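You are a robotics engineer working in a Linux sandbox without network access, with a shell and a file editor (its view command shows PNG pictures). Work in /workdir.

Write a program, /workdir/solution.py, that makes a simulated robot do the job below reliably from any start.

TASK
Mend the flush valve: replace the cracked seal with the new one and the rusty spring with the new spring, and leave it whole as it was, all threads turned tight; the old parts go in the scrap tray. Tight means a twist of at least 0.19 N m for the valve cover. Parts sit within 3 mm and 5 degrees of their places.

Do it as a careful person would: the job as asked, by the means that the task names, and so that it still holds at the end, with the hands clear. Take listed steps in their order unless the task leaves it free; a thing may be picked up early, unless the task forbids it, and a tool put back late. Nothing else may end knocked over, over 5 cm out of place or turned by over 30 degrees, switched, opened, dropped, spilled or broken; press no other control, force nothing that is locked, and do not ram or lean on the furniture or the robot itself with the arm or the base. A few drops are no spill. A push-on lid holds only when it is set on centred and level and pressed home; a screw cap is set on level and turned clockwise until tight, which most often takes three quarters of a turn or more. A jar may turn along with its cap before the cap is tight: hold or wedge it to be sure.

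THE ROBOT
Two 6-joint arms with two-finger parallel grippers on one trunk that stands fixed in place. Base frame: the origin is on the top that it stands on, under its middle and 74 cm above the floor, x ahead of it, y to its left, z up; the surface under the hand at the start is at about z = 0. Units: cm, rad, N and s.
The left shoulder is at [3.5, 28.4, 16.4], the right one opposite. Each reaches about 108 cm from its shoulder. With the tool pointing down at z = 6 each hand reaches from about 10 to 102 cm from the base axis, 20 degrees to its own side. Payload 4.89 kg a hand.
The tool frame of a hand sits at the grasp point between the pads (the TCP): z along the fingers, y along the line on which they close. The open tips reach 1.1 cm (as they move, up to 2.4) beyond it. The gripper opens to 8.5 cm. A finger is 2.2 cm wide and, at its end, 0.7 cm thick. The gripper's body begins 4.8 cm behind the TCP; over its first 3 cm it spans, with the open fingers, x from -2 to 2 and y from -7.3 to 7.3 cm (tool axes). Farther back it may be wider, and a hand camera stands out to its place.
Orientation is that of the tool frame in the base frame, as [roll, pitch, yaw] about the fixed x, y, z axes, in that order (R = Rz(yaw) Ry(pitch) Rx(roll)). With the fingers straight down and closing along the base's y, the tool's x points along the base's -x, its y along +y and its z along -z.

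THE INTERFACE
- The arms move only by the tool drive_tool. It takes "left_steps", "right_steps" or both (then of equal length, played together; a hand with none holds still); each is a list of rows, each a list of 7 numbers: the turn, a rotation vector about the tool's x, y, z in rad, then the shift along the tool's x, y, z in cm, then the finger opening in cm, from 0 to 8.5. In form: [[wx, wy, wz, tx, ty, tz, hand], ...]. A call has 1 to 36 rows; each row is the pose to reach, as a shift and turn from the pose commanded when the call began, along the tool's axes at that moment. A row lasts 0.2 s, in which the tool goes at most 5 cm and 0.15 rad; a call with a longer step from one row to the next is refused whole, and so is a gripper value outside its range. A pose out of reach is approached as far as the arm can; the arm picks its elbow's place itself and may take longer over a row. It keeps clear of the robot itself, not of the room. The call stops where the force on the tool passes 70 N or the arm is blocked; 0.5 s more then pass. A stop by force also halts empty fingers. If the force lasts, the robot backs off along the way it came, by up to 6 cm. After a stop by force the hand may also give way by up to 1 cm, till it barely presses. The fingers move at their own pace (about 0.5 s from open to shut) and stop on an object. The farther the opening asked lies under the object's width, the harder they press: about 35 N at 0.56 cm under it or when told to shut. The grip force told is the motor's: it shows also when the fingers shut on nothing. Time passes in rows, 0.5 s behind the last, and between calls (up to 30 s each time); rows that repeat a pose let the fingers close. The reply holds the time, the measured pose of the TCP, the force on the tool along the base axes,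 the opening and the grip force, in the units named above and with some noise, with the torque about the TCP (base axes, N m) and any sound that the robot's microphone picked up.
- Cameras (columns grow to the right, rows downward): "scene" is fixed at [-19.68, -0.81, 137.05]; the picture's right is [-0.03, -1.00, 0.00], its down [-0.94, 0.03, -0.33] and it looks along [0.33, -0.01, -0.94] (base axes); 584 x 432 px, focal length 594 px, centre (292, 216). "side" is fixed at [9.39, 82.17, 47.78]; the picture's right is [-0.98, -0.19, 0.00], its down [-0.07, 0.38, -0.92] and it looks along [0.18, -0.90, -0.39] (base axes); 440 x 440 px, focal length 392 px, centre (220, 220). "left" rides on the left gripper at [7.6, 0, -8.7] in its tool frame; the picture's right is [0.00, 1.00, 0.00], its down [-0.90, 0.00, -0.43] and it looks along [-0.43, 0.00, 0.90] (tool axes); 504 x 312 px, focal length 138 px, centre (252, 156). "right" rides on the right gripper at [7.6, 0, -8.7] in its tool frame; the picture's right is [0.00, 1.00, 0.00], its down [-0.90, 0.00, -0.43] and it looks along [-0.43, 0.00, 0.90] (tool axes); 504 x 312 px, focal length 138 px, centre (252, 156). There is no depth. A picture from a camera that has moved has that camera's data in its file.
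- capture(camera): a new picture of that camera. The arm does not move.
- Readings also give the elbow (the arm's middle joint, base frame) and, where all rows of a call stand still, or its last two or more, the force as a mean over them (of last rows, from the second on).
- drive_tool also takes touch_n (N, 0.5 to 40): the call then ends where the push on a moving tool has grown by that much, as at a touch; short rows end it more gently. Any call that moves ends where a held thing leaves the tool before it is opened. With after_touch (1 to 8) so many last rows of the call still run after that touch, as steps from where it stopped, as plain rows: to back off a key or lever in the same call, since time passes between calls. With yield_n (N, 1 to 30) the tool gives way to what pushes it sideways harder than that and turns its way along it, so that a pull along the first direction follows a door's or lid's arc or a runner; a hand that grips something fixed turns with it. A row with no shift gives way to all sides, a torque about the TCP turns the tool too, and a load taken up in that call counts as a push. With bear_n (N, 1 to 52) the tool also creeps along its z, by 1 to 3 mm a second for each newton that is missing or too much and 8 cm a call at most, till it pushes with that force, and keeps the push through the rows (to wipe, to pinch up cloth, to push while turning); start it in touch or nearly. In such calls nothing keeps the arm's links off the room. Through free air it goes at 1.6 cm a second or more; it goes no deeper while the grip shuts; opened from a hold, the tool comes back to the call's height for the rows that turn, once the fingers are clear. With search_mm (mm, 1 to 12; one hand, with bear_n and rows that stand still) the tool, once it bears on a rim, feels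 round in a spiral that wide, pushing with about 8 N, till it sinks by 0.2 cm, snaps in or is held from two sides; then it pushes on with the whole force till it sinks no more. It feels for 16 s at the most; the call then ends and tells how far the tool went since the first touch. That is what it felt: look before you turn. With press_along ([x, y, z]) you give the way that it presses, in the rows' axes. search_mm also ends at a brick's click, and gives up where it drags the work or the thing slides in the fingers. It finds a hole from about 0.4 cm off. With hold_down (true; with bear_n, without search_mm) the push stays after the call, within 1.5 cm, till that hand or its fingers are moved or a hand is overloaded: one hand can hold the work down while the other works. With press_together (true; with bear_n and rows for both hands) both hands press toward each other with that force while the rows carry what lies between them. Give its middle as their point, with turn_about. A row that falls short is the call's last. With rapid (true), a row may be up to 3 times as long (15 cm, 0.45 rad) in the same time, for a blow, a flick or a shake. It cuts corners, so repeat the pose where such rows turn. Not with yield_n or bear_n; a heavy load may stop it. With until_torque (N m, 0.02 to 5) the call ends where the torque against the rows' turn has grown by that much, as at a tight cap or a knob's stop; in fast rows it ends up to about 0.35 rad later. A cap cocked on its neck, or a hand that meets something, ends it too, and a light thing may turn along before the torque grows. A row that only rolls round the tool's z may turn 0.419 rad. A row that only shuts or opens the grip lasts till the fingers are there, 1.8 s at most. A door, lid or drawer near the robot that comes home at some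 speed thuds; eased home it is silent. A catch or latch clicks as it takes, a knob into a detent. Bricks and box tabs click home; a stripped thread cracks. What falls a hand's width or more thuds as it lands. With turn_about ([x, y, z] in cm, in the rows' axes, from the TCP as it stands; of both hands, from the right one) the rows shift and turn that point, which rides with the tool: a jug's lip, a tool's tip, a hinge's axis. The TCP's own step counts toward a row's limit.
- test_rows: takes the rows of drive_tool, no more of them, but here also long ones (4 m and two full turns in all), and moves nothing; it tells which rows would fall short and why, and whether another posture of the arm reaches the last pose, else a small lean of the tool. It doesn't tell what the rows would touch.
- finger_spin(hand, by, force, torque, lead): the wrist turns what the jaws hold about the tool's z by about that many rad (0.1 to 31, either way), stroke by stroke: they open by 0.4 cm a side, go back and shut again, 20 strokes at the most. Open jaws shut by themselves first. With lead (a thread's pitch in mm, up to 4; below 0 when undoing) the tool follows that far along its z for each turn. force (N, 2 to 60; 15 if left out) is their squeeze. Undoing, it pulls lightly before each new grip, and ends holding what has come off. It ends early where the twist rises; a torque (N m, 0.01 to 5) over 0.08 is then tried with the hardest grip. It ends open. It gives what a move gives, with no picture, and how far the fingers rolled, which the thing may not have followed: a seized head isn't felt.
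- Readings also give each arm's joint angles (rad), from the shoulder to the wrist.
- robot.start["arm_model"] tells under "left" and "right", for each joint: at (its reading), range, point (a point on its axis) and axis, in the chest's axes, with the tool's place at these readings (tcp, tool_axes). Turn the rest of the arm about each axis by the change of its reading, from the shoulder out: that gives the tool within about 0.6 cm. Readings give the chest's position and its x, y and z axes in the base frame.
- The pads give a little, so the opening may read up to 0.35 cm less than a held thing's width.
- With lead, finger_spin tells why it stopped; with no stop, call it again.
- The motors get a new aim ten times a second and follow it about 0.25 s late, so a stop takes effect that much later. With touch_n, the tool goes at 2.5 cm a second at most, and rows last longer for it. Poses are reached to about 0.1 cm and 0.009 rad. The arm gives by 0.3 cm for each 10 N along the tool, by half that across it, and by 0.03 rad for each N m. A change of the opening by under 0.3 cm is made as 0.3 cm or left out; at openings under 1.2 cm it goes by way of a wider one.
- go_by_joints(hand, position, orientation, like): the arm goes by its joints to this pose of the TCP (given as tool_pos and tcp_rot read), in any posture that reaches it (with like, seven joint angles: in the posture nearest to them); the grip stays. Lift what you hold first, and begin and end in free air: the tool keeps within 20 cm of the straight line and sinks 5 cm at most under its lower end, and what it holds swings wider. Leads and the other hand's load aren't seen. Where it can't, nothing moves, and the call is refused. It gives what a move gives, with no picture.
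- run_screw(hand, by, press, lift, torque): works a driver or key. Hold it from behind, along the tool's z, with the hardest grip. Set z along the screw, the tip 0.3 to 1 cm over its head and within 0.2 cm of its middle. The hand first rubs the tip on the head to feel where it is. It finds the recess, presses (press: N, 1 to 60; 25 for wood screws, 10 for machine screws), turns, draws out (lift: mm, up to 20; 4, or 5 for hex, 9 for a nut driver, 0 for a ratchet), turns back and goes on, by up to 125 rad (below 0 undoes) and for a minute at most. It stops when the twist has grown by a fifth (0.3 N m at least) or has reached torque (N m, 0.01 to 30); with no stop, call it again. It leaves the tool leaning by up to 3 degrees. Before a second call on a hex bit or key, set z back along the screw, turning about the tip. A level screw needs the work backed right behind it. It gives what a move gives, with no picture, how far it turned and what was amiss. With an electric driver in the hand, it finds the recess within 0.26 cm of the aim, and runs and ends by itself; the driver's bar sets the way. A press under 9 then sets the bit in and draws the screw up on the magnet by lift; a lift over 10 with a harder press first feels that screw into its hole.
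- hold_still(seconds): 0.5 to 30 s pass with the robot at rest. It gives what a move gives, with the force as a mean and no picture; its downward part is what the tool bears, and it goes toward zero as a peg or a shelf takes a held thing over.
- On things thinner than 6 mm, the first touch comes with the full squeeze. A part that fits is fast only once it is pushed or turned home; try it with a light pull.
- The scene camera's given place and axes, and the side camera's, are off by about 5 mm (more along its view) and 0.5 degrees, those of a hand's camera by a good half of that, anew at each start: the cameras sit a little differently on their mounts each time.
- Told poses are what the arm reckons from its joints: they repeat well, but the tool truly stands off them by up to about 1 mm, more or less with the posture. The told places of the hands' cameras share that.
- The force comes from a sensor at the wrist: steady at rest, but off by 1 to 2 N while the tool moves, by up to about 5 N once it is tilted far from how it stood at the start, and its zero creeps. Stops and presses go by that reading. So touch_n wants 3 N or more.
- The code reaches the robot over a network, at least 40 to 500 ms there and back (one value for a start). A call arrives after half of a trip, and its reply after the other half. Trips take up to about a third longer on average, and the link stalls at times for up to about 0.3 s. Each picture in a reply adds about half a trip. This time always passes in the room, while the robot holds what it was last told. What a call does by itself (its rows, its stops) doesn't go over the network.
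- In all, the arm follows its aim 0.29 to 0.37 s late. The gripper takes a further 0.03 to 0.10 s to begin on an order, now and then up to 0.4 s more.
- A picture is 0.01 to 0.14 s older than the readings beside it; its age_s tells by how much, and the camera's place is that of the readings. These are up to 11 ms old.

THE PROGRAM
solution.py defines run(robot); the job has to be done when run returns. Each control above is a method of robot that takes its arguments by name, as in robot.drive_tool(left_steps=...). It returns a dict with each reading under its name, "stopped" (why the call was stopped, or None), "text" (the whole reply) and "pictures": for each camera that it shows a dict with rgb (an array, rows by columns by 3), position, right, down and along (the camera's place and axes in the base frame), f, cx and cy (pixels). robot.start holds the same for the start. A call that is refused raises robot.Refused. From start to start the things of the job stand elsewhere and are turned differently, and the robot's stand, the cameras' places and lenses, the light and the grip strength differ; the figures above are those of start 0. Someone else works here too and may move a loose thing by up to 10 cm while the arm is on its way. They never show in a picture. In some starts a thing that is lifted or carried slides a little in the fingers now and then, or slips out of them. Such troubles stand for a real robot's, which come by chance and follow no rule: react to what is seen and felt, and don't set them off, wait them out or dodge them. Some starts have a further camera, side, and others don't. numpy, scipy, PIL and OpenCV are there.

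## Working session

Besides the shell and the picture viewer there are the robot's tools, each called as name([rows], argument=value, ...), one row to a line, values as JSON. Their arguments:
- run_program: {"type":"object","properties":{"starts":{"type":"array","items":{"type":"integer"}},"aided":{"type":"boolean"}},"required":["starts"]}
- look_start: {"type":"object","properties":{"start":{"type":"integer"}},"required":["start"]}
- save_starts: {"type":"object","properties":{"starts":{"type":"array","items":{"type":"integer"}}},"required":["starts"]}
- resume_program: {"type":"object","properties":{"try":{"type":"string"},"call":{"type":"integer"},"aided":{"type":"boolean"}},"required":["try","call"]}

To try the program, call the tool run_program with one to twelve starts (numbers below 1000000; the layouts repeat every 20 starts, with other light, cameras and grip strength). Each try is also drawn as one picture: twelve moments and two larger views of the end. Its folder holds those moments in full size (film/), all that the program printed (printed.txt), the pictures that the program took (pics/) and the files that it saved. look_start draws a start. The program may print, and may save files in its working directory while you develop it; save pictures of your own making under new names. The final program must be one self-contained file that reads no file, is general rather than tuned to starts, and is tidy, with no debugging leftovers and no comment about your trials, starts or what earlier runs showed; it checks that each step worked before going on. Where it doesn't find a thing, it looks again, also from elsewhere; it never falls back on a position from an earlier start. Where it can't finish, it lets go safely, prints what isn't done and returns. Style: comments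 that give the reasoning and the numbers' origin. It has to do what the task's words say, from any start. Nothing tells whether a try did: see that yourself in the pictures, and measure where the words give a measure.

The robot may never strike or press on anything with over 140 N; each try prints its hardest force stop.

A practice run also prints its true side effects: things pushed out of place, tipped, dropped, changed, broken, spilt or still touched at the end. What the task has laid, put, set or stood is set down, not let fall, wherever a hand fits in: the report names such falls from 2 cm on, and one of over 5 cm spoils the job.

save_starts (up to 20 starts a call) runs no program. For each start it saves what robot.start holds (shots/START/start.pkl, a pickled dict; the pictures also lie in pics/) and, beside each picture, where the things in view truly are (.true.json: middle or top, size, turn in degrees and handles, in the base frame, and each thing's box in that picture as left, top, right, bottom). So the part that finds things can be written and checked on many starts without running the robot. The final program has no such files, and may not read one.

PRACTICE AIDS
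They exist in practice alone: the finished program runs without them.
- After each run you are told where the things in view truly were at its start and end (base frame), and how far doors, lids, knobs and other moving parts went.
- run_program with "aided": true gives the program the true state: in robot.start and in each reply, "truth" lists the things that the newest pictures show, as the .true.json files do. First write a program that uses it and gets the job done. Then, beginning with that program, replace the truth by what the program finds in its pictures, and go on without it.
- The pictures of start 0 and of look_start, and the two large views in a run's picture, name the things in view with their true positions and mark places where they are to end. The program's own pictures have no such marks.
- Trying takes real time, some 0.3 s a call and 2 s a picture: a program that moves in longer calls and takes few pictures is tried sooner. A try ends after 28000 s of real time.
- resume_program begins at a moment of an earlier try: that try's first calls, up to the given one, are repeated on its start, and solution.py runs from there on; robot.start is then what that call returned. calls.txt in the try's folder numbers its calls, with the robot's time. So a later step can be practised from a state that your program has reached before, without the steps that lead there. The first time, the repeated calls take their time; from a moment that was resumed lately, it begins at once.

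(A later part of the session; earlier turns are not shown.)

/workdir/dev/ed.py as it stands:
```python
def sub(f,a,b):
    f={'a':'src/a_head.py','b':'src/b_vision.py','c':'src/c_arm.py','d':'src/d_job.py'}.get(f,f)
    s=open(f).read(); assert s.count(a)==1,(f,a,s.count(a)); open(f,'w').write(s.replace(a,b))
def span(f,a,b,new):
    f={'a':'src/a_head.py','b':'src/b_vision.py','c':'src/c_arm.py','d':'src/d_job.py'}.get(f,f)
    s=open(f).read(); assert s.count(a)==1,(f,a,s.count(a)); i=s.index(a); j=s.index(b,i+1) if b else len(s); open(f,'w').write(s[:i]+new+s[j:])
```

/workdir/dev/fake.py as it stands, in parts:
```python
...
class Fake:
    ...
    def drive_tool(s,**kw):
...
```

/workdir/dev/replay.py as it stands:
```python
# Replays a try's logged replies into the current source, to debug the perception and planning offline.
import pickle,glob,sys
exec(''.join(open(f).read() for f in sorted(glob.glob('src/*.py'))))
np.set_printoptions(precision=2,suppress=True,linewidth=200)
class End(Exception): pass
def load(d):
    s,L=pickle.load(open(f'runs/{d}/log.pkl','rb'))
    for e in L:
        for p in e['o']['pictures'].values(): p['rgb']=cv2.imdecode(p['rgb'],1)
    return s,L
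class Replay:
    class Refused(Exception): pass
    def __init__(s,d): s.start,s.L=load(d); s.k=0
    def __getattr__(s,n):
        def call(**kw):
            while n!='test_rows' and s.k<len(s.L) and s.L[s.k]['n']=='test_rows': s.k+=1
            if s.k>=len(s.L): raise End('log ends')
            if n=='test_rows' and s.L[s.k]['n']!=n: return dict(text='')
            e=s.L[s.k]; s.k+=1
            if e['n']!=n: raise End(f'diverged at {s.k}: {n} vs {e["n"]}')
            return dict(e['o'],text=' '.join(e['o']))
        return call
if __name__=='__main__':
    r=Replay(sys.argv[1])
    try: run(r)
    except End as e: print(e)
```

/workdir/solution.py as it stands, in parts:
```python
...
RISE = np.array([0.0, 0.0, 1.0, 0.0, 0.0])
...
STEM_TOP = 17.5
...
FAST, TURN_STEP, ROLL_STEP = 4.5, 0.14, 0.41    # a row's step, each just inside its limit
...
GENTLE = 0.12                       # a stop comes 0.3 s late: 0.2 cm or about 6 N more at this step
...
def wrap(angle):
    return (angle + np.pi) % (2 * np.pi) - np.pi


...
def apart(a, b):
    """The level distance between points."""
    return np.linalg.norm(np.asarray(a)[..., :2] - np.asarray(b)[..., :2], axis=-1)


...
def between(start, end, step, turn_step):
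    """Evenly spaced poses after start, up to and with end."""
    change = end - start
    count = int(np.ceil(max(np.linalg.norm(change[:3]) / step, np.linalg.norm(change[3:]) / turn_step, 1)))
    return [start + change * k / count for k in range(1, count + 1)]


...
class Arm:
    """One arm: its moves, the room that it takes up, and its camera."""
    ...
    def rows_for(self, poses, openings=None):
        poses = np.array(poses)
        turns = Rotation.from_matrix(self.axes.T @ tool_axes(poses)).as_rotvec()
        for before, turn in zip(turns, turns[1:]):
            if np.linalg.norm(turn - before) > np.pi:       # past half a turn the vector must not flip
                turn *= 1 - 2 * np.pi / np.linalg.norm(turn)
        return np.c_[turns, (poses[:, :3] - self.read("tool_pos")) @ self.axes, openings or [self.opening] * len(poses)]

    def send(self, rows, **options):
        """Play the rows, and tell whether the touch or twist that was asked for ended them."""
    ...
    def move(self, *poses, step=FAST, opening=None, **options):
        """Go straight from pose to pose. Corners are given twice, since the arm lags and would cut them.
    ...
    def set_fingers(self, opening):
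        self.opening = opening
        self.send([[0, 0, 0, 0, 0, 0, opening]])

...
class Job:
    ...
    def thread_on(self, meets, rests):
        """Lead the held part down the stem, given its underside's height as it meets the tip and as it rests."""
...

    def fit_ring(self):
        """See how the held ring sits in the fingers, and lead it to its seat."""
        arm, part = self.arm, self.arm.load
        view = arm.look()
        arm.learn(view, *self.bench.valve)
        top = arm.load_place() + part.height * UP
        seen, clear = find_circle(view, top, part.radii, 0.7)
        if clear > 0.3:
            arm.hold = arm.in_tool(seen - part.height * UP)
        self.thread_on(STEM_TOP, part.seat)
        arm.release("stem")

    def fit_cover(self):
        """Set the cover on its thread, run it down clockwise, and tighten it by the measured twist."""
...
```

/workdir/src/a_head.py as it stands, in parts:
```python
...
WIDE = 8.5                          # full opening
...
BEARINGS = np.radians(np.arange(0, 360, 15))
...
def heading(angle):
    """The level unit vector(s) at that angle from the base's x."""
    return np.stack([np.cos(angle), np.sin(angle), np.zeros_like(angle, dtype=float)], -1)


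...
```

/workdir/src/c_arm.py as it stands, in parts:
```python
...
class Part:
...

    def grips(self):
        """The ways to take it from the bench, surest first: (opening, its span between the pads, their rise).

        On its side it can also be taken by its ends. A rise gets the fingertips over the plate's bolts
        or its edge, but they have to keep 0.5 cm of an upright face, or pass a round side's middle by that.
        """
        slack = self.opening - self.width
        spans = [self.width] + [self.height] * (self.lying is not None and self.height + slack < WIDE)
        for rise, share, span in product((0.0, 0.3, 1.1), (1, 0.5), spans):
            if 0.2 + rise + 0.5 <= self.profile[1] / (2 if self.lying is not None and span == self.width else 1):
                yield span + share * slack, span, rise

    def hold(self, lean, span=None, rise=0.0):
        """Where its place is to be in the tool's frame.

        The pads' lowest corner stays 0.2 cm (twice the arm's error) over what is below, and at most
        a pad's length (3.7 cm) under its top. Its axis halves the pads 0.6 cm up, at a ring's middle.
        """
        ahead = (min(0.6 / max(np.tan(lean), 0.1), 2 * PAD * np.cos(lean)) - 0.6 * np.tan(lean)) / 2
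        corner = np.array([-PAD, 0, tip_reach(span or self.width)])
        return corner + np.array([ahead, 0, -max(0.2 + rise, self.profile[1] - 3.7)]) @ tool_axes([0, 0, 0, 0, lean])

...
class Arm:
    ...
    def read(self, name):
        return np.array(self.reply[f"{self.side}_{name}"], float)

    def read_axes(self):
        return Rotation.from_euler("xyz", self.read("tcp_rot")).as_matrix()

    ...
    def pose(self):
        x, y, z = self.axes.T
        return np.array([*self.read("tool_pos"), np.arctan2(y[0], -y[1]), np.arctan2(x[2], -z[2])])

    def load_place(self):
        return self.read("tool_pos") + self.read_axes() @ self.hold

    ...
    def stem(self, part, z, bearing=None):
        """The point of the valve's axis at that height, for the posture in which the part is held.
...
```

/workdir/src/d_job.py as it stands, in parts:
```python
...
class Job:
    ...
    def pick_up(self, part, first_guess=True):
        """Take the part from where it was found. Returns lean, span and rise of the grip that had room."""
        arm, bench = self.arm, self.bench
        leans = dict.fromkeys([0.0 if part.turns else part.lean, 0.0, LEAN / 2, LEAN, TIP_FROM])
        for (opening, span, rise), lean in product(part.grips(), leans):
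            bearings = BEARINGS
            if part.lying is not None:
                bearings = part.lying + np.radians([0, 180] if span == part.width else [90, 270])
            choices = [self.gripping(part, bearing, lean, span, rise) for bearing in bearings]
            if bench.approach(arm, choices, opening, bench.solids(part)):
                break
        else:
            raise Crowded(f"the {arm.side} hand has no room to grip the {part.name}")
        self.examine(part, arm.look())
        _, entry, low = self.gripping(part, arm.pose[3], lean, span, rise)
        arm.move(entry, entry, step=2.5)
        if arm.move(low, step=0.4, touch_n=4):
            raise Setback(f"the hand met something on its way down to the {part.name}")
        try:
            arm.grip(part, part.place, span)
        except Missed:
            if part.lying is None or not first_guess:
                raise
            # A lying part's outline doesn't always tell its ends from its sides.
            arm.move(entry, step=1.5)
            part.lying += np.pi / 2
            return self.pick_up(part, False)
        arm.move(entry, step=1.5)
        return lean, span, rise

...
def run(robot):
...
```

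```bash
cd /workdir && python - <<'E'
exec(open('dev/ed.py').read())
span('c','''    def grips(self):''','''    def hold(self, lean''','''    def grips(self):
        """The ways to take it from the bench, surest first: (bearings, opening, span between the pads, rise).

        A rise gets the fingertips over the plate's bolts or its edge, but they have to keep 0.5 cm of an
        upright face, or pass the middle of a round side by that. A part on its side can also be taken by
        its ends, and one step of bearing askew, since the pads turn it straight.
        """
        slack, upright = self.opening - self.width, self.lying is None
        sides = [(0, self.width, self.height if upright else self.width / 2)]
        if not upright and self.height + slack < WIDE:
            sides.append((90, self.height, self.width))
        for skew, rise, share in product([0] if upright else (0, -15, 15), (0.0, 0.3, 1.1), (1, 0.5)):
            for angle, span, top in sides:
                if 0.2 + rise + 0.5 <= top:
                    bearings = BEARINGS if upright else self.lying + np.radians(angle + skew) + np.array([0, np.pi])
                    yield bearings, span + share * slack, span, rise

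''')
span('d','''        for (opening, span, rise), lean in''','''            choices = [self.gripping''','''        for (bearings, opening, span, rise), lean in product(part.grips(), leans):
''')
E
cat > dev/hold.py <<'E'
exec(open('dev/replay.py').read().split("if __name__")[0])
import builtins
cv2.setNumThreads(1)
fr=Job.fit_ring; R=[]
def fit(self):
    arm,part=self.arm,self.arm.load; h0=arm.hold.copy(); to=self.thread_on
    def th(*a):
        T={t['name']:t for t in r.L[r.k-1]['o']['truth']}
        if part.name in T:
            t=np.array(T[part.name]['centre']); ax=np.array([heading(arm.pose[3]),heading(arm.pose[3]+np.pi/2)])
            c=np.array({t['name']:t for t in r.start['truth']}['valve cover']['centre']); c[0]+=0.04*np.sign(0.5-c[0]%1)
            st=arm.stem(part,0); pred=arm.read('tool_pos')+arm.read_axes()@h0
            R.append((d,part.name,r.k,ax@((t-c)-(pred-st)),ax@((t-c)-(arm.load_place()-st)),ax@(st-c)))
        del self.thread_on; to(*a)
    self.thread_on=th; fr(self)
Job.fit_ring=fit
for d in sys.argv[1:]:
    d=d[5:]; r=Replay(d); print=lambda *a:None
    try: run(r)
    except End as e: pass
print=builtins.print
pickle.dump(R,open('/tmp/hold.pkl','wb'))
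for n in ('new seal','piston','strainer','new spring','spring retainer'):
    A=np.array([np.r_[x[3],x[4],x[5]] for x in R if x[1]==n]); print(n,len(A),'mean',A.mean(0),'sd',A.std(0))
for x in R:
    if x[1]=='new spring': print(x[0],x[2],x[3],x[4])
E
timeout 570 python dev/hold.py runs/020* runs/021* runs/025*
```

```text
new seal 26 mean [ 0.04  0.   -0.01  0.02  0.04  0.  ] sd [0.09 0.06 0.05 0.06 0.06 0.05]
piston 25 mean [ 0.03 -0.   -0.02 -0.01  0.04  0.  ] sd [0.07 0.05 0.05 0.05 0.06 0.05]
strainer 24 mean [ 0.03 -0.   -0.07 -0.04  0.04  0.  ] sd [0.09 0.06 0.06 0.08 0.06 0.05]
new spring 23 mean [ 0.   -0.01 -0.01 -0.01  0.04  0.01] sd [0.1  0.04 0.07 0.06 0.06 0.05]
spring retainer 23 mean [ 0.03 -0.01  0.   -0.02  0.04  0.01] sd [0.07 0.05 0.06 0.06 0.06 0.05]
020_start30 234 [-0.14  0.01] [-0.06  0.03]
020_start40 216 [ 0.01 -0.08] [-0.03 -0.06]
020_start43 211 [ 0.02 -0.05] [ 0.06 -0.05]
020_start44 215 [-0.08 -0.02] [0.03 0.01]
020_start47 211 [ 0.06 -0.07] [ 0.13 -0.01]
020_start51 212 [ 0.05 -0.04] [-0.01  0.07]
020_start53 211 [-0.1   0.05] [-0.14  0.05]
020_start56 211 [ 0.02 -0.05] [ 0.03 -0.09]
020_start57 231 [-0.08 -0.01] [ 0.02 -0.09]
020_start58 213 [-0.11  0.07] [-0.06  0.04]
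021_start48 293 [-0.17  0.02] [-0.12 -0.01]
021_start52 243 [-0.11 -0.08] [-0.05 -0.01]
021_start59 213 [0.09 0.  ] [-0.05  0.05]
021_start60 222 [ 0.15 -0.02] [0.09 0.08]
021_start61 212 [0.05 0.  ] [0.05 0.  ]
021_start62 211 [0.09 0.03] [-0.04 -0.09]
021_start65 212 [-0.14 -0.01] [-0.08  0.05]
021_start69 212 [ 0.05 -0.01] [ 0.05 -0.01]
021_start72 244 [-0.05  0.03] [-0.08  0.04]
021_start74 233 [-0.   -0.06] [ 0.03 -0.04]
025_start1019 211 [0.01 0.07] [0.01 0.07]
025_start1022 223 [ 0.13 -0.02] [-0.09 -0.12]
025_start1023 211 [0.26 0.01] [ 0.14 -0.03]
```

```bash
cd /workdir && sed -n 214,223p runs/024_start1022/calls.txt | tr '\n' ';' && cat > dev/x5.py <<'E'
import numpy as np
from scipy.spatial.transform import Rotation
np.set_printoptions(precision=2,suppress=True)
def run(robot):
    o=[robot.start]
    def R(): return Rotation.from_euler('xyz',o[0]['right_tcp_rot']).as_matrix()
    def P(): return np.array(o[0]['right_tool_pos'])
    def show(n):
        T=[(t['centre'],t['tilt']) for t in o[0].get('truth',[]) if t['name']=='new spring']
        print(n,P(),o[0]['right_wrist_force'],(o[0].get('stopped') or '')[:18],T)
    def go(n,d,step,**kw):
        k=max(int(np.ceil(np.linalg.norm(d)/step)),1)
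        o[0]=robot.drive_tool(right_steps=[[0,0,0,*(np.array(d)*i/k@R()),0] for i in range(1,k+1)],**kw); show(n)
    show('start'); go('up',[0,0,0.6],0.3)
    y=R()[:,1]; x=np.cross(y,[0,0,1.])
    for step,tn in ((0.12,3.5),(0.06,3.5)):
      for a in (x,y):
        go('+',0.8*a,step,touch_n=tn); p=P()
        go('-',-1.0*a,step,touch_n=tn); q=P()
        print('play',round((p-q)@a,2),'mid',(p+q)/2)
        go('mid',(p-q)/2,0.3)
    go('down',[0,0,-1.2],0.12,touch_n=7)
    o[0]=robot.drive_tool(right_steps=[[0]*6+[3.2]]); show('open')
E
cp dev/x5.py solution.py
```

```text
214 443.1 s drive_tool;215 444.3 s drive_tool;216 444.5 s capture;217 446.3 s drive_tool;218 449.1 s drive_tool;219 453.5 s drive_tool;220 454.9 s drive_tool;221 456.2 s drive_tool;222 456.6 s test_rows;223 459.9 s drive_tool;
```

resume_program(try="024_start1022", call=219, aided=true)

```text
start 1022: the program ran to its end; ended at 485 s after 15 calls; force stops 0; side effects: none; picture: runs/026_start1022/film.png
truly, at the start (base frame, cm): new seal middle [34.9, -26.9, 0.5], turned 67.0 degrees; new spring middle [22.5, -40.6, 1.0], turned 78.0 degrees; valve cover middle [24.3, -15.0, 11.5], turned -90.0 degrees; push button middle [24.3, -15.0, 17.6], turned -90.0 degrees; scrap top [27.8, 12.0, 0.4], turned -90.0 degrees; leaflet middle [58.0, -16.8, 13.3], turned -82.0 degrees
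truly, at the end (base frame, cm): new seal middle [24.4, -15.0, 9.0], turned -173.0 degrees; piston middle [24.3, -15.0, 10.2], turned 122.0 degrees; strainer middle [24.3, -14.9, 11.5], turned -74.0 degrees; new spring middle [24.3, -14.9, 13.0], turned -177.0 degrees; spring retainer middle [22.0, -1.9, 0.5], turned -149.0 degrees; valve cover middle [35.1, -39.9, 4.2], turned 49.0 degrees; push button middle [34.1, -3.0, 1.2], turned -90.0 degrees; cracked seal middle [28.1, 12.5, 0.9], turned -163.0 degrees; rusty spring middle [28.0, 8.3, 1.4], turned -164.0 degrees; scrap top [27.8, 12.0, 0.4], turned -90.0 degrees; scrap tray middle [27.8, 12.0, 1.5], turned -90.0 degrees; leaflet middle [58.0, -16.8, 13.3], turned -82.0 degrees
start [ 23.46 -14.72  14.72] [0.7, 0.6, 0.4] stopped in row 18  [([24.2, -14.9, 13.0], 0)]
up [ 23.37 -14.73  15.27] [0.5, 0.8, -0.9]  [([24.1, -14.9, 13.6], 0)]
+ [ 23.3 -14.7  15.3] [1.3, 0.1, -0.8] stopped in row 4 ( [([24.0, -14.9, 13.6], 0)]
- [ 23.83 -14.84  15.27] [-0.2, 0.8, -0.9] stopped in row 8 ( [([24.6, -15.0, 13.6], 0)]
play 0.55 mid [ 23.56 -14.77  15.29]
mid [ 23.58 -14.82  15.33] [0.5, 0.5, -0.7]  [([24.3, -15.0, 13.6], 0)]
+ [ 23.51 -15.09  15.37] [0.4, 1.5, -0.7] stopped in row 6 ( [([24.3, -15.3, 13.7], 0)]
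- [ 23.63 -14.51  15.31] [0.7, -0.4, -0.4] stopped in row 8 ( [([24.4, -14.7, 13.6], 0)]
play 0.59 mid [ 23.57 -14.8   15.34]
mid [ 23.6  -14.83  15.3 ] [0.5, 0.5, -0.9]  [([24.3, -15.0, 13.6], 0)]
+ [ 23.29 -14.69  15.3 ] [1.7, 0.1, -0.7] stopped in row 10  [([24.0, -14.9, 13.6], 0)]
- [ 23.86 -14.88  15.33] [-0.4, 0.9, -0.5] stopped in row 14  [([24.6, -15.1, 13.6], 0)]
play 0.6 mid [ 23.57 -14.79  15.32]
mid [ 23.58 -14.76  15.31] [0.7, 0.7, -1.0]  [([24.3, -14.9, 13.6], 0)]
+ [ 23.48 -15.08  15.3 ] [1.0, 1.5, -0.8] stopped in row 10  [([24.2, -15.3, 13.6], 0)]
- [ 23.62 -14.52  15.31] [0.2, 0.0, -0.9] stopped in row 14  [([24.4, -14.7, 13.6], 0)]
play 0.58 mid [ 23.55 -14.8   15.3 ]
mid [ 23.5  -14.76  15.3 ] [0.5, 0.9, -0.8]  [([24.3, -15.0, 13.6], 0)]
down [ 23.56 -14.75  14.73] [0.9, 0.9, 0.0] stopped in row 9 ( [([24.3, -14.9, 13.0], 0)]
open [ 23.56 -14.75  14.72] [0.7, 0.9, -0.6]  [([24.3, -14.9, 13.0], 0)]
```

```bash
cd /workdir && cp dev/final_v1.py solution.py && python - <<'E'
exec(open('dev/ed.py').read())
sub('d','''    def fit_ring(self):''','''    def centre_spring(self):
        """Lift the seated spring a little, feel the stem from four sides, and set it down midway.

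        Its wide bore has 0.3 cm of play to each side, which would use up all that the task allows.
        """
        arm, play = self.arm, 0.3
        middle = arm.pose + 0.5 * RISE
        for side in heading(middle[3] + np.array([0, np.pi / 2])):
            side, ends = np.r_[side, 0, 0], []
            for sense in (-1, 1):
                arm.move(middle, middle + sense * 2.5 * play * side, step=GENTLE, touch_n=3.5)
                ends.append((arm.pose - middle) @ side)
            if abs(np.ptp(ends) - 2 * play) < play / 2:     # else a stop didn't come from the stem
                middle += np.mean(ends) * side
        arm.move(middle, middle - 1.1 * RISE, step=GENTLE, touch_n=4)

    def fit_ring(self):''')
sub('d','''        self.thread_on(STEM_TOP, part.seat)
''','''        self.thread_on(STEM_TOP, part.seat)
        if part is self.new_spring:
            self.centre_spring()
''')
E
grep -h twist runs/02[34]*/printed.txt | awk '{print $8}' | sort | tr '\n' ' '; grep -l "1.13" runs/023*/printed.txt
cat > dev/twist.py <<'E'
import pickle,sys,numpy as np
for d in sys.argv[1:]:
    try: s,L=pickle.load(open(d+'/log.pkl','rb'))
    except Exception: continue
    out=[]
    for e in L:
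        if 'fit_cover' in e.get('st',[]) and e['n']=='drive_tool' and e['st'][-1]=='roll' and e['st'][-2]=='fit_cover':
            sd='left' if 'left_steps' in e['kw'] else 'right'
            y=[t['yaw'] for t in e['o'].get('truth',[]) if t['name']=='valve cover']
            if 'until_torque' in e['kw']: out=[f"snug{y[0]:.0f}"]
            else: out.append(f"{e['o'][sd+'_torque'][2]:.2f}@{y[0]:.0f}")
    H=[e['o']['heard'] for e in L if 'heard' in e['o'] and 'crack' in e['o']['heard']]
    if out: print(d[5:],out[0],len(out)-1,' '.join(out[1:][-5:]),H or '')
E
python dev/twist.py runs/021* runs/025*; grep -rl crack runs/*/printed.txt runs/*/log.txt | xargs grep -hi "heard.*crack" | head -3; for r in 002 003 004 005 006 007 008; do echo $r $(wc -l < $(ls -d runs/${r}_*)/printed.txt); done
```

```text
0.43 0.51 0.53 0.54 0.56 0.57 0.57 0.60 0.60 0.60 0.61 0.62 0.62 0.63 0.63 0.65 0.67 0.68 0.69 0.69 0.70 0.98 0.98 1.13 runs/023_start1011/printed.txt
021_start48 snug68 4 0.33@65 0.38@62 0.36@59 0.64@58 
021_start52 snug119 5 0.31@117 0.36@114 0.36@110 0.39@107 0.73@107 
021_start59 snug117 7 0.35@109 0.35@106 0.33@104 0.14@104 0.58@104 
021_start60 snug77 8 0.34@64 0.38@61 0.13@61 0.17@61 0.95@61 
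021_start61 snug119 4 0.31@116 0.34@112 0.34@109 0.71@108 
021_start62 snug100 3 0.30@98 0.35@94 0.66@92 
021_start65 snug136 8 0.33@125 0.35@122 0.31@121 0.17@121 0.70@121 
021_start66 snug114 3 0.34@113 0.35@110 0.54@107 
021_start69 snug117 5 0.07@118 0.32@116 0.35@112 0.36@109 0.60@107 
021_start72 snug162 8 0.36@149 0.40@146 0.22@146 0.17@146 0.90@146 
021_start74 snug95 4 0.28@92 0.28@89 0.34@85 0.99@84 
021_start75 snug77 7 0.33@69 0.36@65 0.34@64 0.39@64 1.17@64 
025_start1019 snug111 6 0.33@107 0.33@105 0.34@102 0.35@100 0.46@99 
025_start1022 snug111 8 0.31@105 0.35@103 0.35@100 0.36@98 0.47@97 
025_start1023 snug108 7 0.32@105 0.36@102 0.35@100 0.34@98 0.68@97 
002 20
003 30
004 29
005 45
006 34
007 5
008 58
```

```bash
cd /workdir && python dev/show.py 021_start75 305 345 "valve cover" | grep fit_cover/roll | cut -c1-210 | tail -8; python dev/show.py 025_start1019 270 290 "valve cover" | grep -A1 fit_cover/roll | cut -c1-130 | tail -3
cat > dev/x6.py <<'E'
import numpy as np
def run(robot):
    for k in range(14):
        o=robot.drive_tool(right_steps=[[0,0,0.02*(1+k//3),0,0,0,0]])
        print(k,o['right_torque'][2],round(o['right_tcp_rot'][2],3),o['right_finger_gap'],o.get('heard'),(o['stopped'] or '')[:60],[(t['yaw'],t['centre'][2]) for t in o['truth'] if t['name']=='valve cover'])
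        if o.get('heard'): break
    robot.drive_tool(right_steps=[[0]*6+[7]])
E
```

```text
313 582s fit_cover/roll bear_n=4 until_torque=0.15 (14.25 4.97 13.88) y-2.51 F(1.1 0.2 -0.7) T(0.11 0.03 -0.23) g 5.6 41.9 STOP row 7 (left hand): the torque grew by the amount asked {'head pan, tilt': [0.337, 
319 592s fit_cover/roll  (14.30 4.97 13.90) y-1.27 F(3.8 1.2 -0.6) T(-0.02 0.12 0.29) g 5.55 41.3  {'head pan, tilt': [0.337, 1.236]} valve cov(14.3 5.0 11.5)75
320 593s fit_cover/roll  (14.30 4.97 13.90) y-1.33 F(3.4 0.9 -0.3) T(0.03 0.06 0.32) g 5.55 41.1  {'head pan, tilt': [0.337, 1.236]} valve cov(14.3 5.0 11.5)72
321 594s fit_cover/roll  (14.29 4.97 13.90) y-1.39 F(3.6 0.9 -0.7) T(0.02 0.07 0.33) g 5.55 41.5  {'head pan, tilt': [0.337, 1.236]} valve cov(14.3 5.0 11.5)69
322 595s fit_cover/roll  (14.29 4.97 13.89) y-1.45 F(3.4 1.3 -0.6) T(-0.03 0.04 0.36) g 5.55 41.8  {'head pan, tilt': [0.337, 1.236]} valve cov(14.3 5.0 11.5)65
323 596s fit_cover/roll  (14.29 4.98 13.90) y-1.51 F(2.9 1.3 0.1) T(0.06 0.00 0.34) g 5.52 40.9  {'head pan, tilt': [0.337, 1.236]} valve cov(14.3 5.0 11.5)64
324 597s fit_cover/roll  (14.29 4.94 13.92) y-1.57 F(0.6 -3.7 0.0) T(0.12 -0.12 0.39) g 5.48 38.7  {'head pan, tilt': [0.337, 1.236]} valve cov(14.3 5.0 11.5)64
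325 598s fit_cover/roll  (14.28 4.99 13.92) y-1.61 F(-0.2 0.0 0.3) T(0.07 0.01 1.17) g 5.48 39.2  {'head pan, tilt': [0.337, 1.236]} valve cov(14.3 5.0 11.5)64
283 514s fit_cover/roll  (19.33 -14.98 13.92) y0.19 F(0.4 0.2 -0.3) T(-0.14 0.03 0.35) g 5.6 26.2   valve cov(19.3 -15.0 11.5)100
284 515s fit_cover/roll  (19.36 -14.98 13.92) y0.15 F(1.7 -0.1 -0.4) T(-0.03 0.00 0.46) g 5.6 26.7   valve cov(19.3 -15.0 11.5)99
285 517s release/set_fingers  (19.32 -15.09 13.91) y0.14 F(-0.1 0.2 -0.9) T(-0.05 -0.01 -0.02) g 6.94 0.1   valve cov(19.3 -15.0 1
```

```bash
cd /workdir && sed 's/right/left/g' dev/x6.py > solution.py
```

```text
(no output)
```

resume_program(try="021_start75", call=325, aided=true)

```text
start 75: the program ran to its end; ended at 615 s after 15 calls; force stops 0; side effects: none; picture: runs/027_start75/film.png
truly, at the start (base frame, cm): new seal middle [5.0, 11.4, 0.5], turned 12.0 degrees; new spring middle [21.3, -7.3, 1.0], turned -84.0 degrees; valve cover middle [14.3, 5.0, 11.5], turned -90.0 degrees; push button middle [14.3, 5.0, 17.6], turned -90.0 degrees; scrap top [17.8, 32.0, 0.4], turned -90.0 degrees
truly, at the end (base frame, cm): new seal middle [14.3, 4.9, 9.0], turned 28.0 degrees; new spring middle [14.3, 4.9, 13.0], turned 172.0 degrees; valve cover middle [14.3, 5.0, 11.5], turned 64.0 degrees; push button middle [24.1, 17.0, 1.2], turned -90.0 degrees; cracked seal middle [17.5, 31.0, 0.9], turned -30.0 degrees; scrap top [17.8, 32.0, 0.4], turned -90.0 degrees; scrap tray middle [17.8, 32.0, 1.5], turned -90.0 degrees; leaflet middle [46.3, 14.2, 13.3], turned -86.0 degrees
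0 1.18 -1.63 5.52 None  [(64.0, 11.5)]
1 1.19 -1.648 5.52 None  [(64.0, 11.5)]
2 1.06 -1.676 5.55 None  [(64.0, 11.5)]
3 1.01 -1.716 5.55 None  [(64.0, 11.5)]
4 0.88 -1.758 5.6 None  [(64.0, 11.5)]
5 0.79 -1.801 5.6 None  [(64.0, 11.5)]
6 0.61 -1.863 5.6 None  [(64.0, 11.5)]
7 0.44 -1.927 5.55 None  [(64.0, 11.5)]
8 0.25 -1.997 5.48 None  [(64.0, 11.5)]
9 1.13 -2.045 5.48 None  [(64.0, 11.5)]
10 1.06 -2.129 5.55 None  [(64.0, 11.5)]
11 0.83 -2.216 5.6 None  [(64.0, 11.5)]
12 0.6 -2.328 5.55 None  [(64.0, 11.5)]
13 0.3 -2.435 5.52 None  [(64.0, 11.5)]
```

```bash
cd /workdir && cat > dev/hybrid.py <<'E'

# dev only: rebuilds the program's state from a try's log, then goes on live
class _Hybrid:
    def __init__(s,r,d,n):
        s.r=r; s.Refused=r.Refused; s.start,L=_pk.load(open(f'/workdir/runs/{d}/log.pkl','rb')); s.L=L[:n]; s.k=0
        for e in s.L:
            for p in e['o']['pictures'].values(): p['rgb']=cv2.imdecode(p['rgb'],1)
    def __getattr__(s,n):
        def call(**kw):
            while n!='test_rows' and s.k<len(s.L) and s.L[s.k]['n']=='test_rows': s.k+=1
            if s.k>=len(s.L): return getattr(s.r,n)(**kw)
            if n=='test_rows' and s.L[s.k]['n']!=n: return dict(text='',pictures={})
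            e=s.L[s.k]; s.k+=1; assert e['n']==n,(s.k,n)
            return dict(e['o'],text=' '.join(e['o']))
        return call
_run2=run
def run(robot): _run2(_Hybrid(robot,_TRY,_CALL))
E
(cat src/*.py dev/wrap.py dev/hybrid.py; echo "_TRY,_CALL='025_start1007',195") > solution.py
(timeout 500 python dev/fallen.py $(cat /tmp/seeds) | cut -c1-120 > /tmp/a.txt & timeout 500 python dev/fake2.py 20 50 | cut -c1-200 > /tmp/b.txt; wait); cat /tmp/a.txt; awk '$2!=0' /tmp/b.txt; wc -l /tmp/b.txt
```

```text
15 push button [-2.6  3.8] at [12.  9.] z0.8 lying None []
24 strainer [-11.9  -0.6] at [ 7. -1.] z0.0 lying 103 []
48 new seal [-12.9  -1.3] at [ 6. -1.] z0.0 lying None []
73 valve cover [ 9.5 -1.7] at [ 29. -12.] z0.0 lying 48 []
85 spring retainer [-14.6   3.7] at [5. 4.] z0.0 lying 83 []
92 new spring [-2.3  3.9] at [22.  9.] z0.8 lying 63 []
106 new spring [-14.5   1.4] at [ 5. -4.] z0.0 lying 22 []
128 spring retainer [-6.   2.9] at [13.  3.] z0.0 lying 78 []
180 piston [-6.5 -2.3] at [13. -2.] z0.0 lying None []
183 push button [-1.9 -4.8] at [ 17. -15.] z0.8 lying None []
202 piston [-3.1 -8. ] at [ 21. -23.] z0.0 lying 147 []
209 spring retainer [-1.6 -3.8] at [ 23. -19.] z0.8 lying None []
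249 spring retainer [ 5.8 -1.7] at [ 30. -17.] z0.0 lying None []
279 spring retainer [5.8 3.9] at [ 25. -11.] z0.0 lying None []
(lying,done) {(False, False): 7, (True, True): 10, (True, False): 7}
30 /tmp/b.txt
```

resume_program(try="025_start1007", call=195, aided=true)

```text
start 1007: the program ran to its end; ended at 750 s after 229 calls; force stops 0; side effects: none; picture: runs/028_start1007/film.png
truly, at the start (base frame, cm): new seal middle [21.3, -20.4, 0.5], turned 22.0 degrees; new spring middle [28.8, -28.7, 1.0], turned -166.0 degrees; valve cover middle [24.3, -10.0, 11.5], turned -90.0 degrees; push button middle [24.3, -10.0, 17.6], turned -90.0 degrees; scrap top [27.8, 17.0, 0.4], turned -90.0 degrees; leaflet middle [60.0, -6.4, 13.3], turned -105.0 degrees
truly, at the end (base frame, cm): new seal middle [24.3, -9.9, 9.0], turned -157.0 degrees; new spring middle [24.3, -10.0, 13.0], turned -49.0 degrees; valve cover middle [24.3, -10.0, 11.5], turned 46.0 degrees; push button middle [24.3, -10.0, 17.6], turned -90.0 degrees; cracked seal middle [27.8, 17.6, 0.9], turned -163.0 degrees; rusty spring middle [27.8, 13.2, 1.4], turned -165.0 degrees; scrap top [27.8, 17.0, 0.4], turned -90.0 degrees
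real 886 cpu 7 ['[424] The valve is mended.']
```

```bash
cd /workdir; cp dev/final_v1.py solution.py; tail -10 runs/028_start1007/log.txt; python dev/show.py 028_start1007 196 250 "new seal" | grep -E "grip/|release" | sed 's/ F(.*) g / g /' | cut -c1-150; python dev/show.py 028_start1007 250 424 "new spring" | grep centre_ | sed 's/ F(.*) g / g /' | cut -c1-150
```

```text
[184] Setback: the new seal has slipped out of the fingers.
[254] The new seal is on the stem.
[275] The piston is on the stem.
[296] The strainer is on the stem.
[322] The new spring is on the stem.
[343] The spring retainer is on the stem.
[391] The valve cover took a twist of 0.90 N m.
[392] The valve cover is on the stem.
[420] The push button is on the stem.
[424] The valve is mended.
202 367s grip/set_fingers  (17.68 -17.21 2.78) y-0.27 g 0.96 33.2   new seal(18.1 -17.3 1.9)165
207 377s release/set_fingers  (20.48 -23.49 2.76) y-0.79 g 6.21 0.1   new seal(20.8 -23.8 1.9)135
218 393s grip/set_fingers  (21.24 -23.36 2.70) y-2.35 g 3.81 32.0   new seal(20.8 -23.8 1.9)135
223 404s release/set_fingers  (21.33 -24.25 2.71) y2.36 g 6.21 0.0   new seal(20.8 -23.9 1.9)45
226 411s grip/set_fingers  (22.47 -25.44 2.68) y2.36 g 3.84 32.9   new seal(20.8 -23.8 1.9)45
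229 419s release/set_fingers  (20.49 -23.41 2.80) y2.36 g 5.2 0.0   new seal(21.1 -24.0 0.5)9
243 433s grip/set_fingers  (21.58 -24.40 2.70) y2.62 g 3.71 32.8   new seal(21.0 -24.1 0.5)9
316 566s centre_spring/move touch_n=3.5 (23.21 -9.73 15.26) y-0.26 g 1.84 32.7 STOP row 12: touch  new sprin(24.0 -9.9 13.5)-49
317 568s centre_spring/move touch_n=3.5 (23.78 -9.83 15.24) y-0.26 g 1.84 32.3 STOP row 9: touch  new sprin(24.6 -10.1 13.5)-49
318 571s centre_spring/move touch_n=3.5 (23.38 -10.04 15.28) y-0.26 g 1.84 32.7 STOP row 9: touch  new sprin(24.2 -10.3 13.5)-49
319 573s centre_spring/move touch_n=3.5 (23.67 -9.51 15.27) y-0.26 g 1.84 32.1 STOP row 9: touch  new sprin(24.4 -9.7 13.5)-49
320 576s centre_spring/move touch_n=4 (23.47 -9.75 14.77) y-0.26 g 1.84 32.3 STOP row 12: touch  new sprin(24.3 -10.0 13.0)-49
```

```bash
cd /workdir && cat > dev/x7.py <<'E'

# dev only: lets go of two random parts in mid-carry, to exercise the recovery
import sys as _s
_ALL=[(n,k) for n in('push button','valve cover','spring retainer','strainer','piston') for k in(0,1)]+[(n,0) for n in('rusty spring','cracked seal','new seal','new spring')]
_move=Arm.move; _cnt={}; _plan={}
def _mv(self,*poses,**kw):
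    if not _plan:
        rng=np.random.default_rng(int(self.robot.start['pictures']['scene']['rgb'].sum()))
        for i in rng.choice(len(_ALL),2,replace=False): _plan[_ALL[i]]=rng.uniform(0.05,0.7)
    if self.load and _s._getframe(1).f_code.co_name=='approach' and apart(poses[0],poses[-1])>8:
        n=_cnt[self.load.name]=_cnt.get(self.load.name,-1)+1
        if (self.load.name,n) in _plan:
            f=_plan[self.load.name,n]; f=1-f if self.pose[2]>15 else f
            mid=(1-f)*poses[0]+f*poses[-2]; _move(self,poses[0]); start=self.pose; start[3]=poses[0][3]-wrap(poses[0][3]-start[3])
            path=between(start,mid,3.5,TURN_STEP)+between(mid,poses[-2],3.5,TURN_STEP)[:2]; path=[start]+path[:35]; self.opening=WIDE; print('DROP',self.load.name,np.round(mid,1))
            self.send(self.rows_for(path,[0]*(len(path)-3)+[WIDE]*3)); self.set_fingers(0.0)
    return _move(self,*poses,**kw)
Arm.move=_mv
E
cat src/*.py dev/x7.py dev/wrap.py > solution.py; python -m py_compile solution.py
```

```text
(no output)
```

run_program(starts=[80,81,82,83,84,85,86,88,89,90,91,96], aided=true)

```text
start 80: the program ran to its end; ended at 766 s after 399 calls; force stops 0; side effects: none; picture: runs/029_start80/film.png
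truly, at the start (base frame, cm): new seal middle [9.9, -20.9, 0.5], turned 164.0 degrees; new spring middle [16.2, -30.9, 1.0], turned -36.0 degrees; valve cover middle [19.3, 0.0, 11.5], turned -90.0 degrees; push button middle [19.3, 0.0, 17.6], turned -90.0 degrees; scrap top [22.8, 27.0, 0.4], turned -90.0 degrees; leaflet middle [44.5, -13.8, 13.3], turned -108.0 degrees
truly, at the end (base frame, cm): new seal middle [19.3, 0.0, 9.0], turned -111.0 degrees; valve cover middle [19.3, 0.0, 11.5], turned 61.0 degrees; push button middle [19.3, 0.0, 17.6], turned -76.0 degrees; cracked seal middle [23.0, 28.8, 0.9], turned 47.0 degrees; rusty spring middle [22.5, 23.6, 1.4], turned -105.0 degrees; scrap top [22.8, 27.0, 0.4], turned -90.0 degrees
real 884 cpu 9 ['[399] The valve is mended.']

start 81: the program ran to its end; ended at 780 s after 406 calls; force stops 0; side effects: none; picture: runs/029_start81/film.png
truly, at the start (base frame, cm): new seal middle [10.0, -22.8, 0.5], turned 114.0 degrees; new spring middle [29.9, -14.7, 1.0], turned 59.0 degrees; valve cover middle [24.3, -5.0, 11.5], turned -90.0 degrees; push button middle [24.3, -5.0, 17.6], turned -90.0 degrees; scrap top [27.8, 22.0, 0.4], turned -90.0 degrees; leaflet middle [58.8, -12.0, 13.3], turned -91.0 degrees
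truly, at the end (base frame, cm): new seal middle [24.4, -5.0, 9.0], turned -126.0 degrees; new spring middle [24.3, -5.0, 13.0], turned -107.0 degrees; valve cover middle [24.3, -5.0, 11.5], turned 109.0 degrees; push button middle [24.3, -5.0, 17.6], turned -80.0 degrees; cracked seal middle [27.5, 23.0, 0.9], turned -180.0 degrees; rusty spring middle [27.6, 18.4, 1.4], turned -134.0 degrees; scrap top [27.8, 22.0, 0.4], turned -90.0 degrees
real 875 cpu 8 ['[406] The valve is mended.']

start 82: the program ran to its end; ended at 846 s after 425 calls; force stops 0; side effects: none; picture: runs/029_start82/film.png
truly, at the start (base frame, cm): new seal middle [34.9, -26.9, 0.5], turned 67.0 degrees; new spring middle [22.5, -40.6, 1.0], turned 78.0 degrees; valve cover middle [24.3, -15.0, 11.5], turned -90.0 degrees; push button middle [24.3, -15.0, 17.6], turned -90.0 degrees; scrap top [27.8, 12.0, 0.4], turned -90.0 degrees; leaflet middle [58.0, -16.8, 13.3], turned -82.0 degrees
truly, at the end (base frame, cm): new seal middle [24.3, -15.0, 9.0], turned -173.0 degrees; new spring middle [24.3, -15.0, 13.0], turned -69.0 degrees; valve cover middle [24.3, -15.0, 11.5], turned 96.0 degrees; push button middle [24.3, -15.0, 17.6], turned 70.0 degrees; cracked seal middle [27.5, 15.2, 0.9], turned -160.0 degrees; rusty spring middle [28.1, 8.7, 1.4], turned -159.0 degrees; scrap top [27.8, 12.7, 0.4], turned -87.0 degrees
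real 964 cpu 9 ['[425] The valve is mended.']

start 83: the program ran to its end; ended at 1010 s after 636 calls; force stops 0; side effects: fv spring old was dropped, not set down; picture: runs/029_start83/film.png
truly, at the start (base frame, cm): new seal middle [22.9, -21.9, 0.5], turned -173.0 degrees; new spring middle [28.3, -28.7, 1.0], turned 45.0 degrees; valve cover middle [19.3, -10.0, 11.5], turned -90.0 degrees; push button middle [19.3, -10.0, 17.6], turned -90.0 degrees; scrap top [22.8, 17.0, 0.4], turned -90.0 degrees; leaflet middle [48.9, -9.9, 13.3], turned -84.0 degrees
truly, at the end (base frame, cm): new seal middle [19.2, -10.0, 9.0], turned 23.0 degrees; piston middle [19.3, -10.0, 10.2], turned -86.0 degrees; strainer middle [19.3, -9.9, 11.5], turned -75.0 degrees; new spring middle [19.3, -10.0, 13.0], turned 148.0 degrees; spring retainer middle [19.3, -9.9, 14.5], turned -120.0 degrees; valve cover middle [19.3, -10.0, 11.5], turned 97.0 degrees; push button middle [19.3, -10.0, 17.6], turned -105.0 degrees; cracked seal middle [22.7, 17.8, 0.9], turned 75.0 degrees; rusty spring middle [26.9, 11.7, 1.4], turned -180.0 degrees; scrap top [22.8, 17.0, 0.4], turned -90.0 degrees
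real 1162 cpu 14 ['[636] Not done: the rusty spring to the tray']

start 84: the program ran to its end; ended at 317 s after 304 calls; force stops 0; side effects: none; picture: runs/029_start84/film.png
truly, at the start (base frame, cm): new seal middle [20.3, -23.4, 0.5], turned 17.0 degrees; new spring middle [24.5, -14.3, 1.0], turned 16.0 degrees; valve cover middle [19.3, 0.0, 11.5], turned -90.0 degrees; push button middle [19.3, 0.0, 17.6], turned -90.0 degrees; scrap top [22.8, 27.0, 0.4], turned -90.0 degrees; leaflet middle [50.6, 12.2, 13.3], turned -74.0 degrees
truly, at the end (base frame, cm): new seal middle [20.3, -23.4, 0.5], turned 17.0 degrees; new spring middle [24.5, -14.3, 1.0], turned 16.0 degrees; valve cover middle [19.3, 0.0, 11.5], turned -90.0 degrees; push button middle [17.2, -9.0, 1.2], turned -91.0 degrees; scrap top [22.8, 27.0, 0.4], turned -90.0 degrees
real 356 cpu 8 ['[304] Not done: the push button to the bench, the valve cover to the bench, the spring retainer to the bench, the rusty spring to the tray, the strainer to the bench, the piston to the bench, the cracked seal to the tray, the new seal to the stem, the piston to the stem, the strainer to the stem, the new spring to the stem, the spring retainer to the stem, the valve cover to the stem, the push button to the stem']

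start 85: the program ran to its end; ended at 938 s after 631 calls; force stops 0; side effects: none; picture: runs/029_start85/film.png
truly, at the start (base frame, cm): new seal middle [10.3, 9.6, 0.5], turned -32.0 degrees; new spring middle [5.0, -16.3, 1.0], turned -67.0 degrees; valve cover middle [19.3, 0.0, 11.5], turned -90.0 degrees; push button middle [19.3, 0.0, 17.6], turned -90.0 degrees; scrap top [22.8, 27.0, 0.4], turned -90.0 degrees; leaflet middle [58.6, -4.7, 13.3], turned -79.0 degrees
truly, at the end (base frame, cm): new seal middle [19.3, 0.1, 9.0], turned -34.0 degrees; piston middle [19.3, 0.1, 10.2], turned -110.0 degrees; strainer middle [19.3, 0.1, 11.5], turned -76.0 degrees; new spring middle [19.4, 0.0, 13.0], turned -68.0 degrees; spring retainer middle [19.3, 0.0, 14.5], turned -106.0 degrees; valve cover middle [19.3, 0.0, 11.5], turned 23.0 degrees; push button middle [19.3, 0.0, 17.6], turned 17.0 degrees; cracked seal middle [22.9, 24.9, 0.9], turned -78.0 degrees; rusty spring middle [22.8, 30.2, 1.4], turned 164.0 degrees; scrap top [22.8, 27.0, 0.4], turned -90.0 degrees
real 1070 cpu 13 ['[631] The valve is mended.']

start 86: the program ran to its end; ended at 547 s after 301 calls; force stops 0; side effects: none; picture: runs/029_start86/film.png
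truly, at the start (base frame, cm): new seal middle [23.6, -16.8, 0.5], turned -63.0 degrees; new spring middle [13.3, -19.3, 1.0], turned 30.0 degrees; valve cover middle [19.3, -5.0, 11.5], turned -90.0 degrees; push button middle [19.3, -5.0, 17.6], turned -90.0 degrees; scrap top [22.8, 22.0, 0.4], turned -90.0 degrees; leaflet middle [51.2, 1.3, 13.3], turned -78.0 degrees
truly, at the end (base frame, cm): new seal middle [19.3, -5.0, 9.0], turned 56.0 degrees; piston middle [39.4, 1.1, 1.8], turned 177.0 degrees; strainer middle [33.1, -13.9, 0.6], turned -121.0 degrees; new spring middle [13.3, -19.3, 1.0], turned 30.0 degrees; spring retainer middle [21.9, -19.0, 0.5], turned -153.0 degrees; valve cover middle [33.1, -26.9, 4.2], turned 66.0 degrees; push button middle [19.9, 9.1, 1.2], turned -70.0 degrees; cracked seal middle [22.7, 24.1, 0.9], turned 115.0 degrees; rusty spring middle [23.0, 18.5, 1.4], turned -122.0 degrees; scrap top [22.8, 22.0, 0.4], turned -90.0 degrees
real 637 cpu 14 ['[301] Not done: the piston to the stem, the strainer to the stem, the new spring to the stem, the spring retainer to the stem, the valve cover to the stem, the push button to the stem']

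start 88: the program ran to its end; ended at 740 s after 348 calls; force stops 0; side effects: none; picture: runs/029_start88/film.png
truly, at the start (base frame, cm): new seal middle [21.5, -12.4, 0.5], turned 113.0 degrees; new spring middle [9.0, -7.3, 1.0], turned -109.0 degrees; valve cover middle [19.3, 0.0, 11.5], turned -90.0 degrees; push button middle [19.3, 0.0, 17.6], turned -90.0 degrees; scrap top [22.8, 27.0, 0.4], turned -90.0 degrees; leaflet middle [58.3, 11.0, 13.3], turned -96.0 degrees; scrap tray middle [22.8, 27.0, 1.5], turned -90.0 degrees
truly, at the end (base frame, cm): new seal middle [19.3, 0.0, 9.0], turned 53.0 degrees; new spring middle [19.3, 0.0, 13.0], turned 43.0 degrees; valve cover middle [19.3, 0.0, 11.5], turned 125.0 degrees; push button middle [19.3, 0.0, 17.7], turned -90.0 degrees; cracked seal middle [22.6, 29.1, 0.9], turned 119.0 degrees; rusty spring middle [22.7, 23.4, 1.4], turned -122.0 degrees; scrap top [22.8, 27.0, 0.4], turned -90.0 degrees
real 822 cpu 8 ['[348] The valve is mended.']

start 89: the program ran to its end; ended at 679 s after 368 calls; force stops 0; side effects: none; picture: runs/029_start89/film.png
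truly, at the start (base frame, cm): new seal middle [39.1, -16.9, 0.5], turned 71.0 degrees; new spring middle [30.2, -29.0, 1.0], turned -147.0 degrees; valve cover middle [24.3, -15.0, 11.5], turned -90.0 degrees; push button middle [24.3, -15.0, 17.6], turned -90.0 degrees; scrap top [27.8, 12.0, 0.4], turned -90.0 degrees; leaflet middle [57.9, -12.5, 13.3], turned -87.0 degrees
truly, at the end (base frame, cm): new seal middle [24.4, -15.0, 9.0], turned -37.0 degrees; piston middle [24.3, -15.0, 10.2], turned -89.0 degrees; strainer middle [24.3, -15.0, 11.5], turned -88.0 degrees; new spring middle [24.3, -15.0, 13.0], turned -43.0 degrees; valve cover middle [24.3, -15.0, 11.5], turned 91.0 degrees; push button middle [24.3, -15.0, 17.6], turned -90.0 degrees; cracked seal middle [28.0, 12.6, 0.9], turned -164.0 degrees; rusty spring middle [28.1, 8.0, 1.4], turned -164.0 degrees; scrap top [27.8, 12.0, 0.4], turned -90.0 degrees
real 863 cpu 8 ['[368] The valve is mended.']

start 90: the program ran to its end; ended at 1030 s after 621 calls; force stops 0; side effects: fv scrap was pushed out of place; picture: runs/029_start90/film.png
truly, at the start (base frame, cm): new seal middle [13.3, -15.0, 0.5], turned -151.0 degrees; new spring middle [30.6, -9.5, 1.0], turned -150.0 degrees; valve cover middle [24.3, -5.0, 11.5], turned -90.0 degrees; push button middle [24.3, -5.0, 17.6], turned -90.0 degrees; scrap top [27.8, 22.0, 0.4], turned -90.0 degrees; leaflet middle [57.9, -3.1, 13.3], turned -83.0 degrees
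truly, at the end (base frame, cm): new seal middle [24.3, -5.0, 9.0], turned -7.0 degrees; new spring middle [24.2, -4.9, 13.0], turned -1.0 degrees; valve cover middle [24.3, -5.0, 11.5], turned 93.0 degrees; push button middle [24.3, -5.0, 17.6], turned -80.0 degrees; cracked seal middle [16.0, 14.0, 0.5], turned -171.0 degrees; rusty spring middle [26.9, 26.6, 1.4], turned -173.0 degrees; scrap top [26.4, 27.3, 0.4], turned -91.0 degrees
real 1169 cpu 18 ['[621] Not done: the cracked seal to the tray']

start 91: the program ran to its end; ended at 639 s after 346 calls; force stops 0; side effects: none; picture: runs/029_start91/film.png
truly, at the start (base frame, cm): new seal middle [23.5, -20.5, 0.5], turned 176.0 degrees; new spring middle [30.8, -15.6, 1.0], turned 157.0 degrees; valve cover middle [24.3, -5.0, 11.5], turned -90.0 degrees; push button middle [24.3, -5.0, 17.6], turned -90.0 degrees; scrap top [27.8, 22.0, 0.4], turned -90.0 degrees; leaflet middle [59.2, 8.3, 13.3], turned -100.0 degrees; scrap tray middle [27.8, 22.0, 1.5], turned -90.0 degrees
truly, at the end (base frame, cm): new seal middle [24.3, -4.9, 9.0], turned -5.0 degrees; new spring middle [24.3, -5.0, 13.0], turned -128.0 degrees; valve cover middle [24.3, -5.0, 11.5], turned 120.0 degrees; push button middle [24.3, -5.0, 17.6], turned -90.0 degrees; cracked seal middle [27.5, 23.0, 0.9], turned -179.0 degrees; rusty spring middle [27.7, 18.3, 1.4], turned -135.0 degrees; scrap top [27.8, 22.0, 0.4], turned -90.0 degrees
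real 797 cpu 7 ['[346] The valve is mended.']

start 96: the program ran to its end; ended at 724 s after 432 calls; force stops 0; side effects: none; picture: runs/029_start96/film.png
truly, at the start (base frame, cm): new seal middle [25.6, 21.9, 0.5], turned -78.0 degrees; new spring middle [10.5, 8.3, 1.0], turned 60.0 degrees; valve cover middle [25.7, 5.0, 11.5], turned 90.0 degrees; push button middle [25.7, 5.0, 17.6], turned 90.0 degrees; scrap top [22.2, -22.0, 0.4], turned 90.0 degrees
truly, at the end (base frame, cm): new seal middle [25.8, 5.0, 9.0], turned 27.0 degrees; piston middle [25.7, 5.0, 10.2], turned 84.0 degrees; strainer middle [25.8, 5.0, 11.5], turned 35.0 degrees; new spring middle [25.7, 5.0, 13.0], turned 107.0 degrees; spring retainer middle [25.7, 5.0, 14.5], turned -157.0 degrees; valve cover middle [25.7, 5.0, 11.5], turned -70.0 degrees; push button middle [25.7, 5.0, 17.6], turned 97.0 degrees; cracked seal middle [21.7, -24.9, 0.9], turned 111.0 degrees; rusty spring middle [22.0, -18.8, 1.4], turned -75.0 degrees; scrap top [22.2, -22.0, 0.4], turned 90.0 degrees
real 840 cpu 9 ['[432] The valve is mended.']
```

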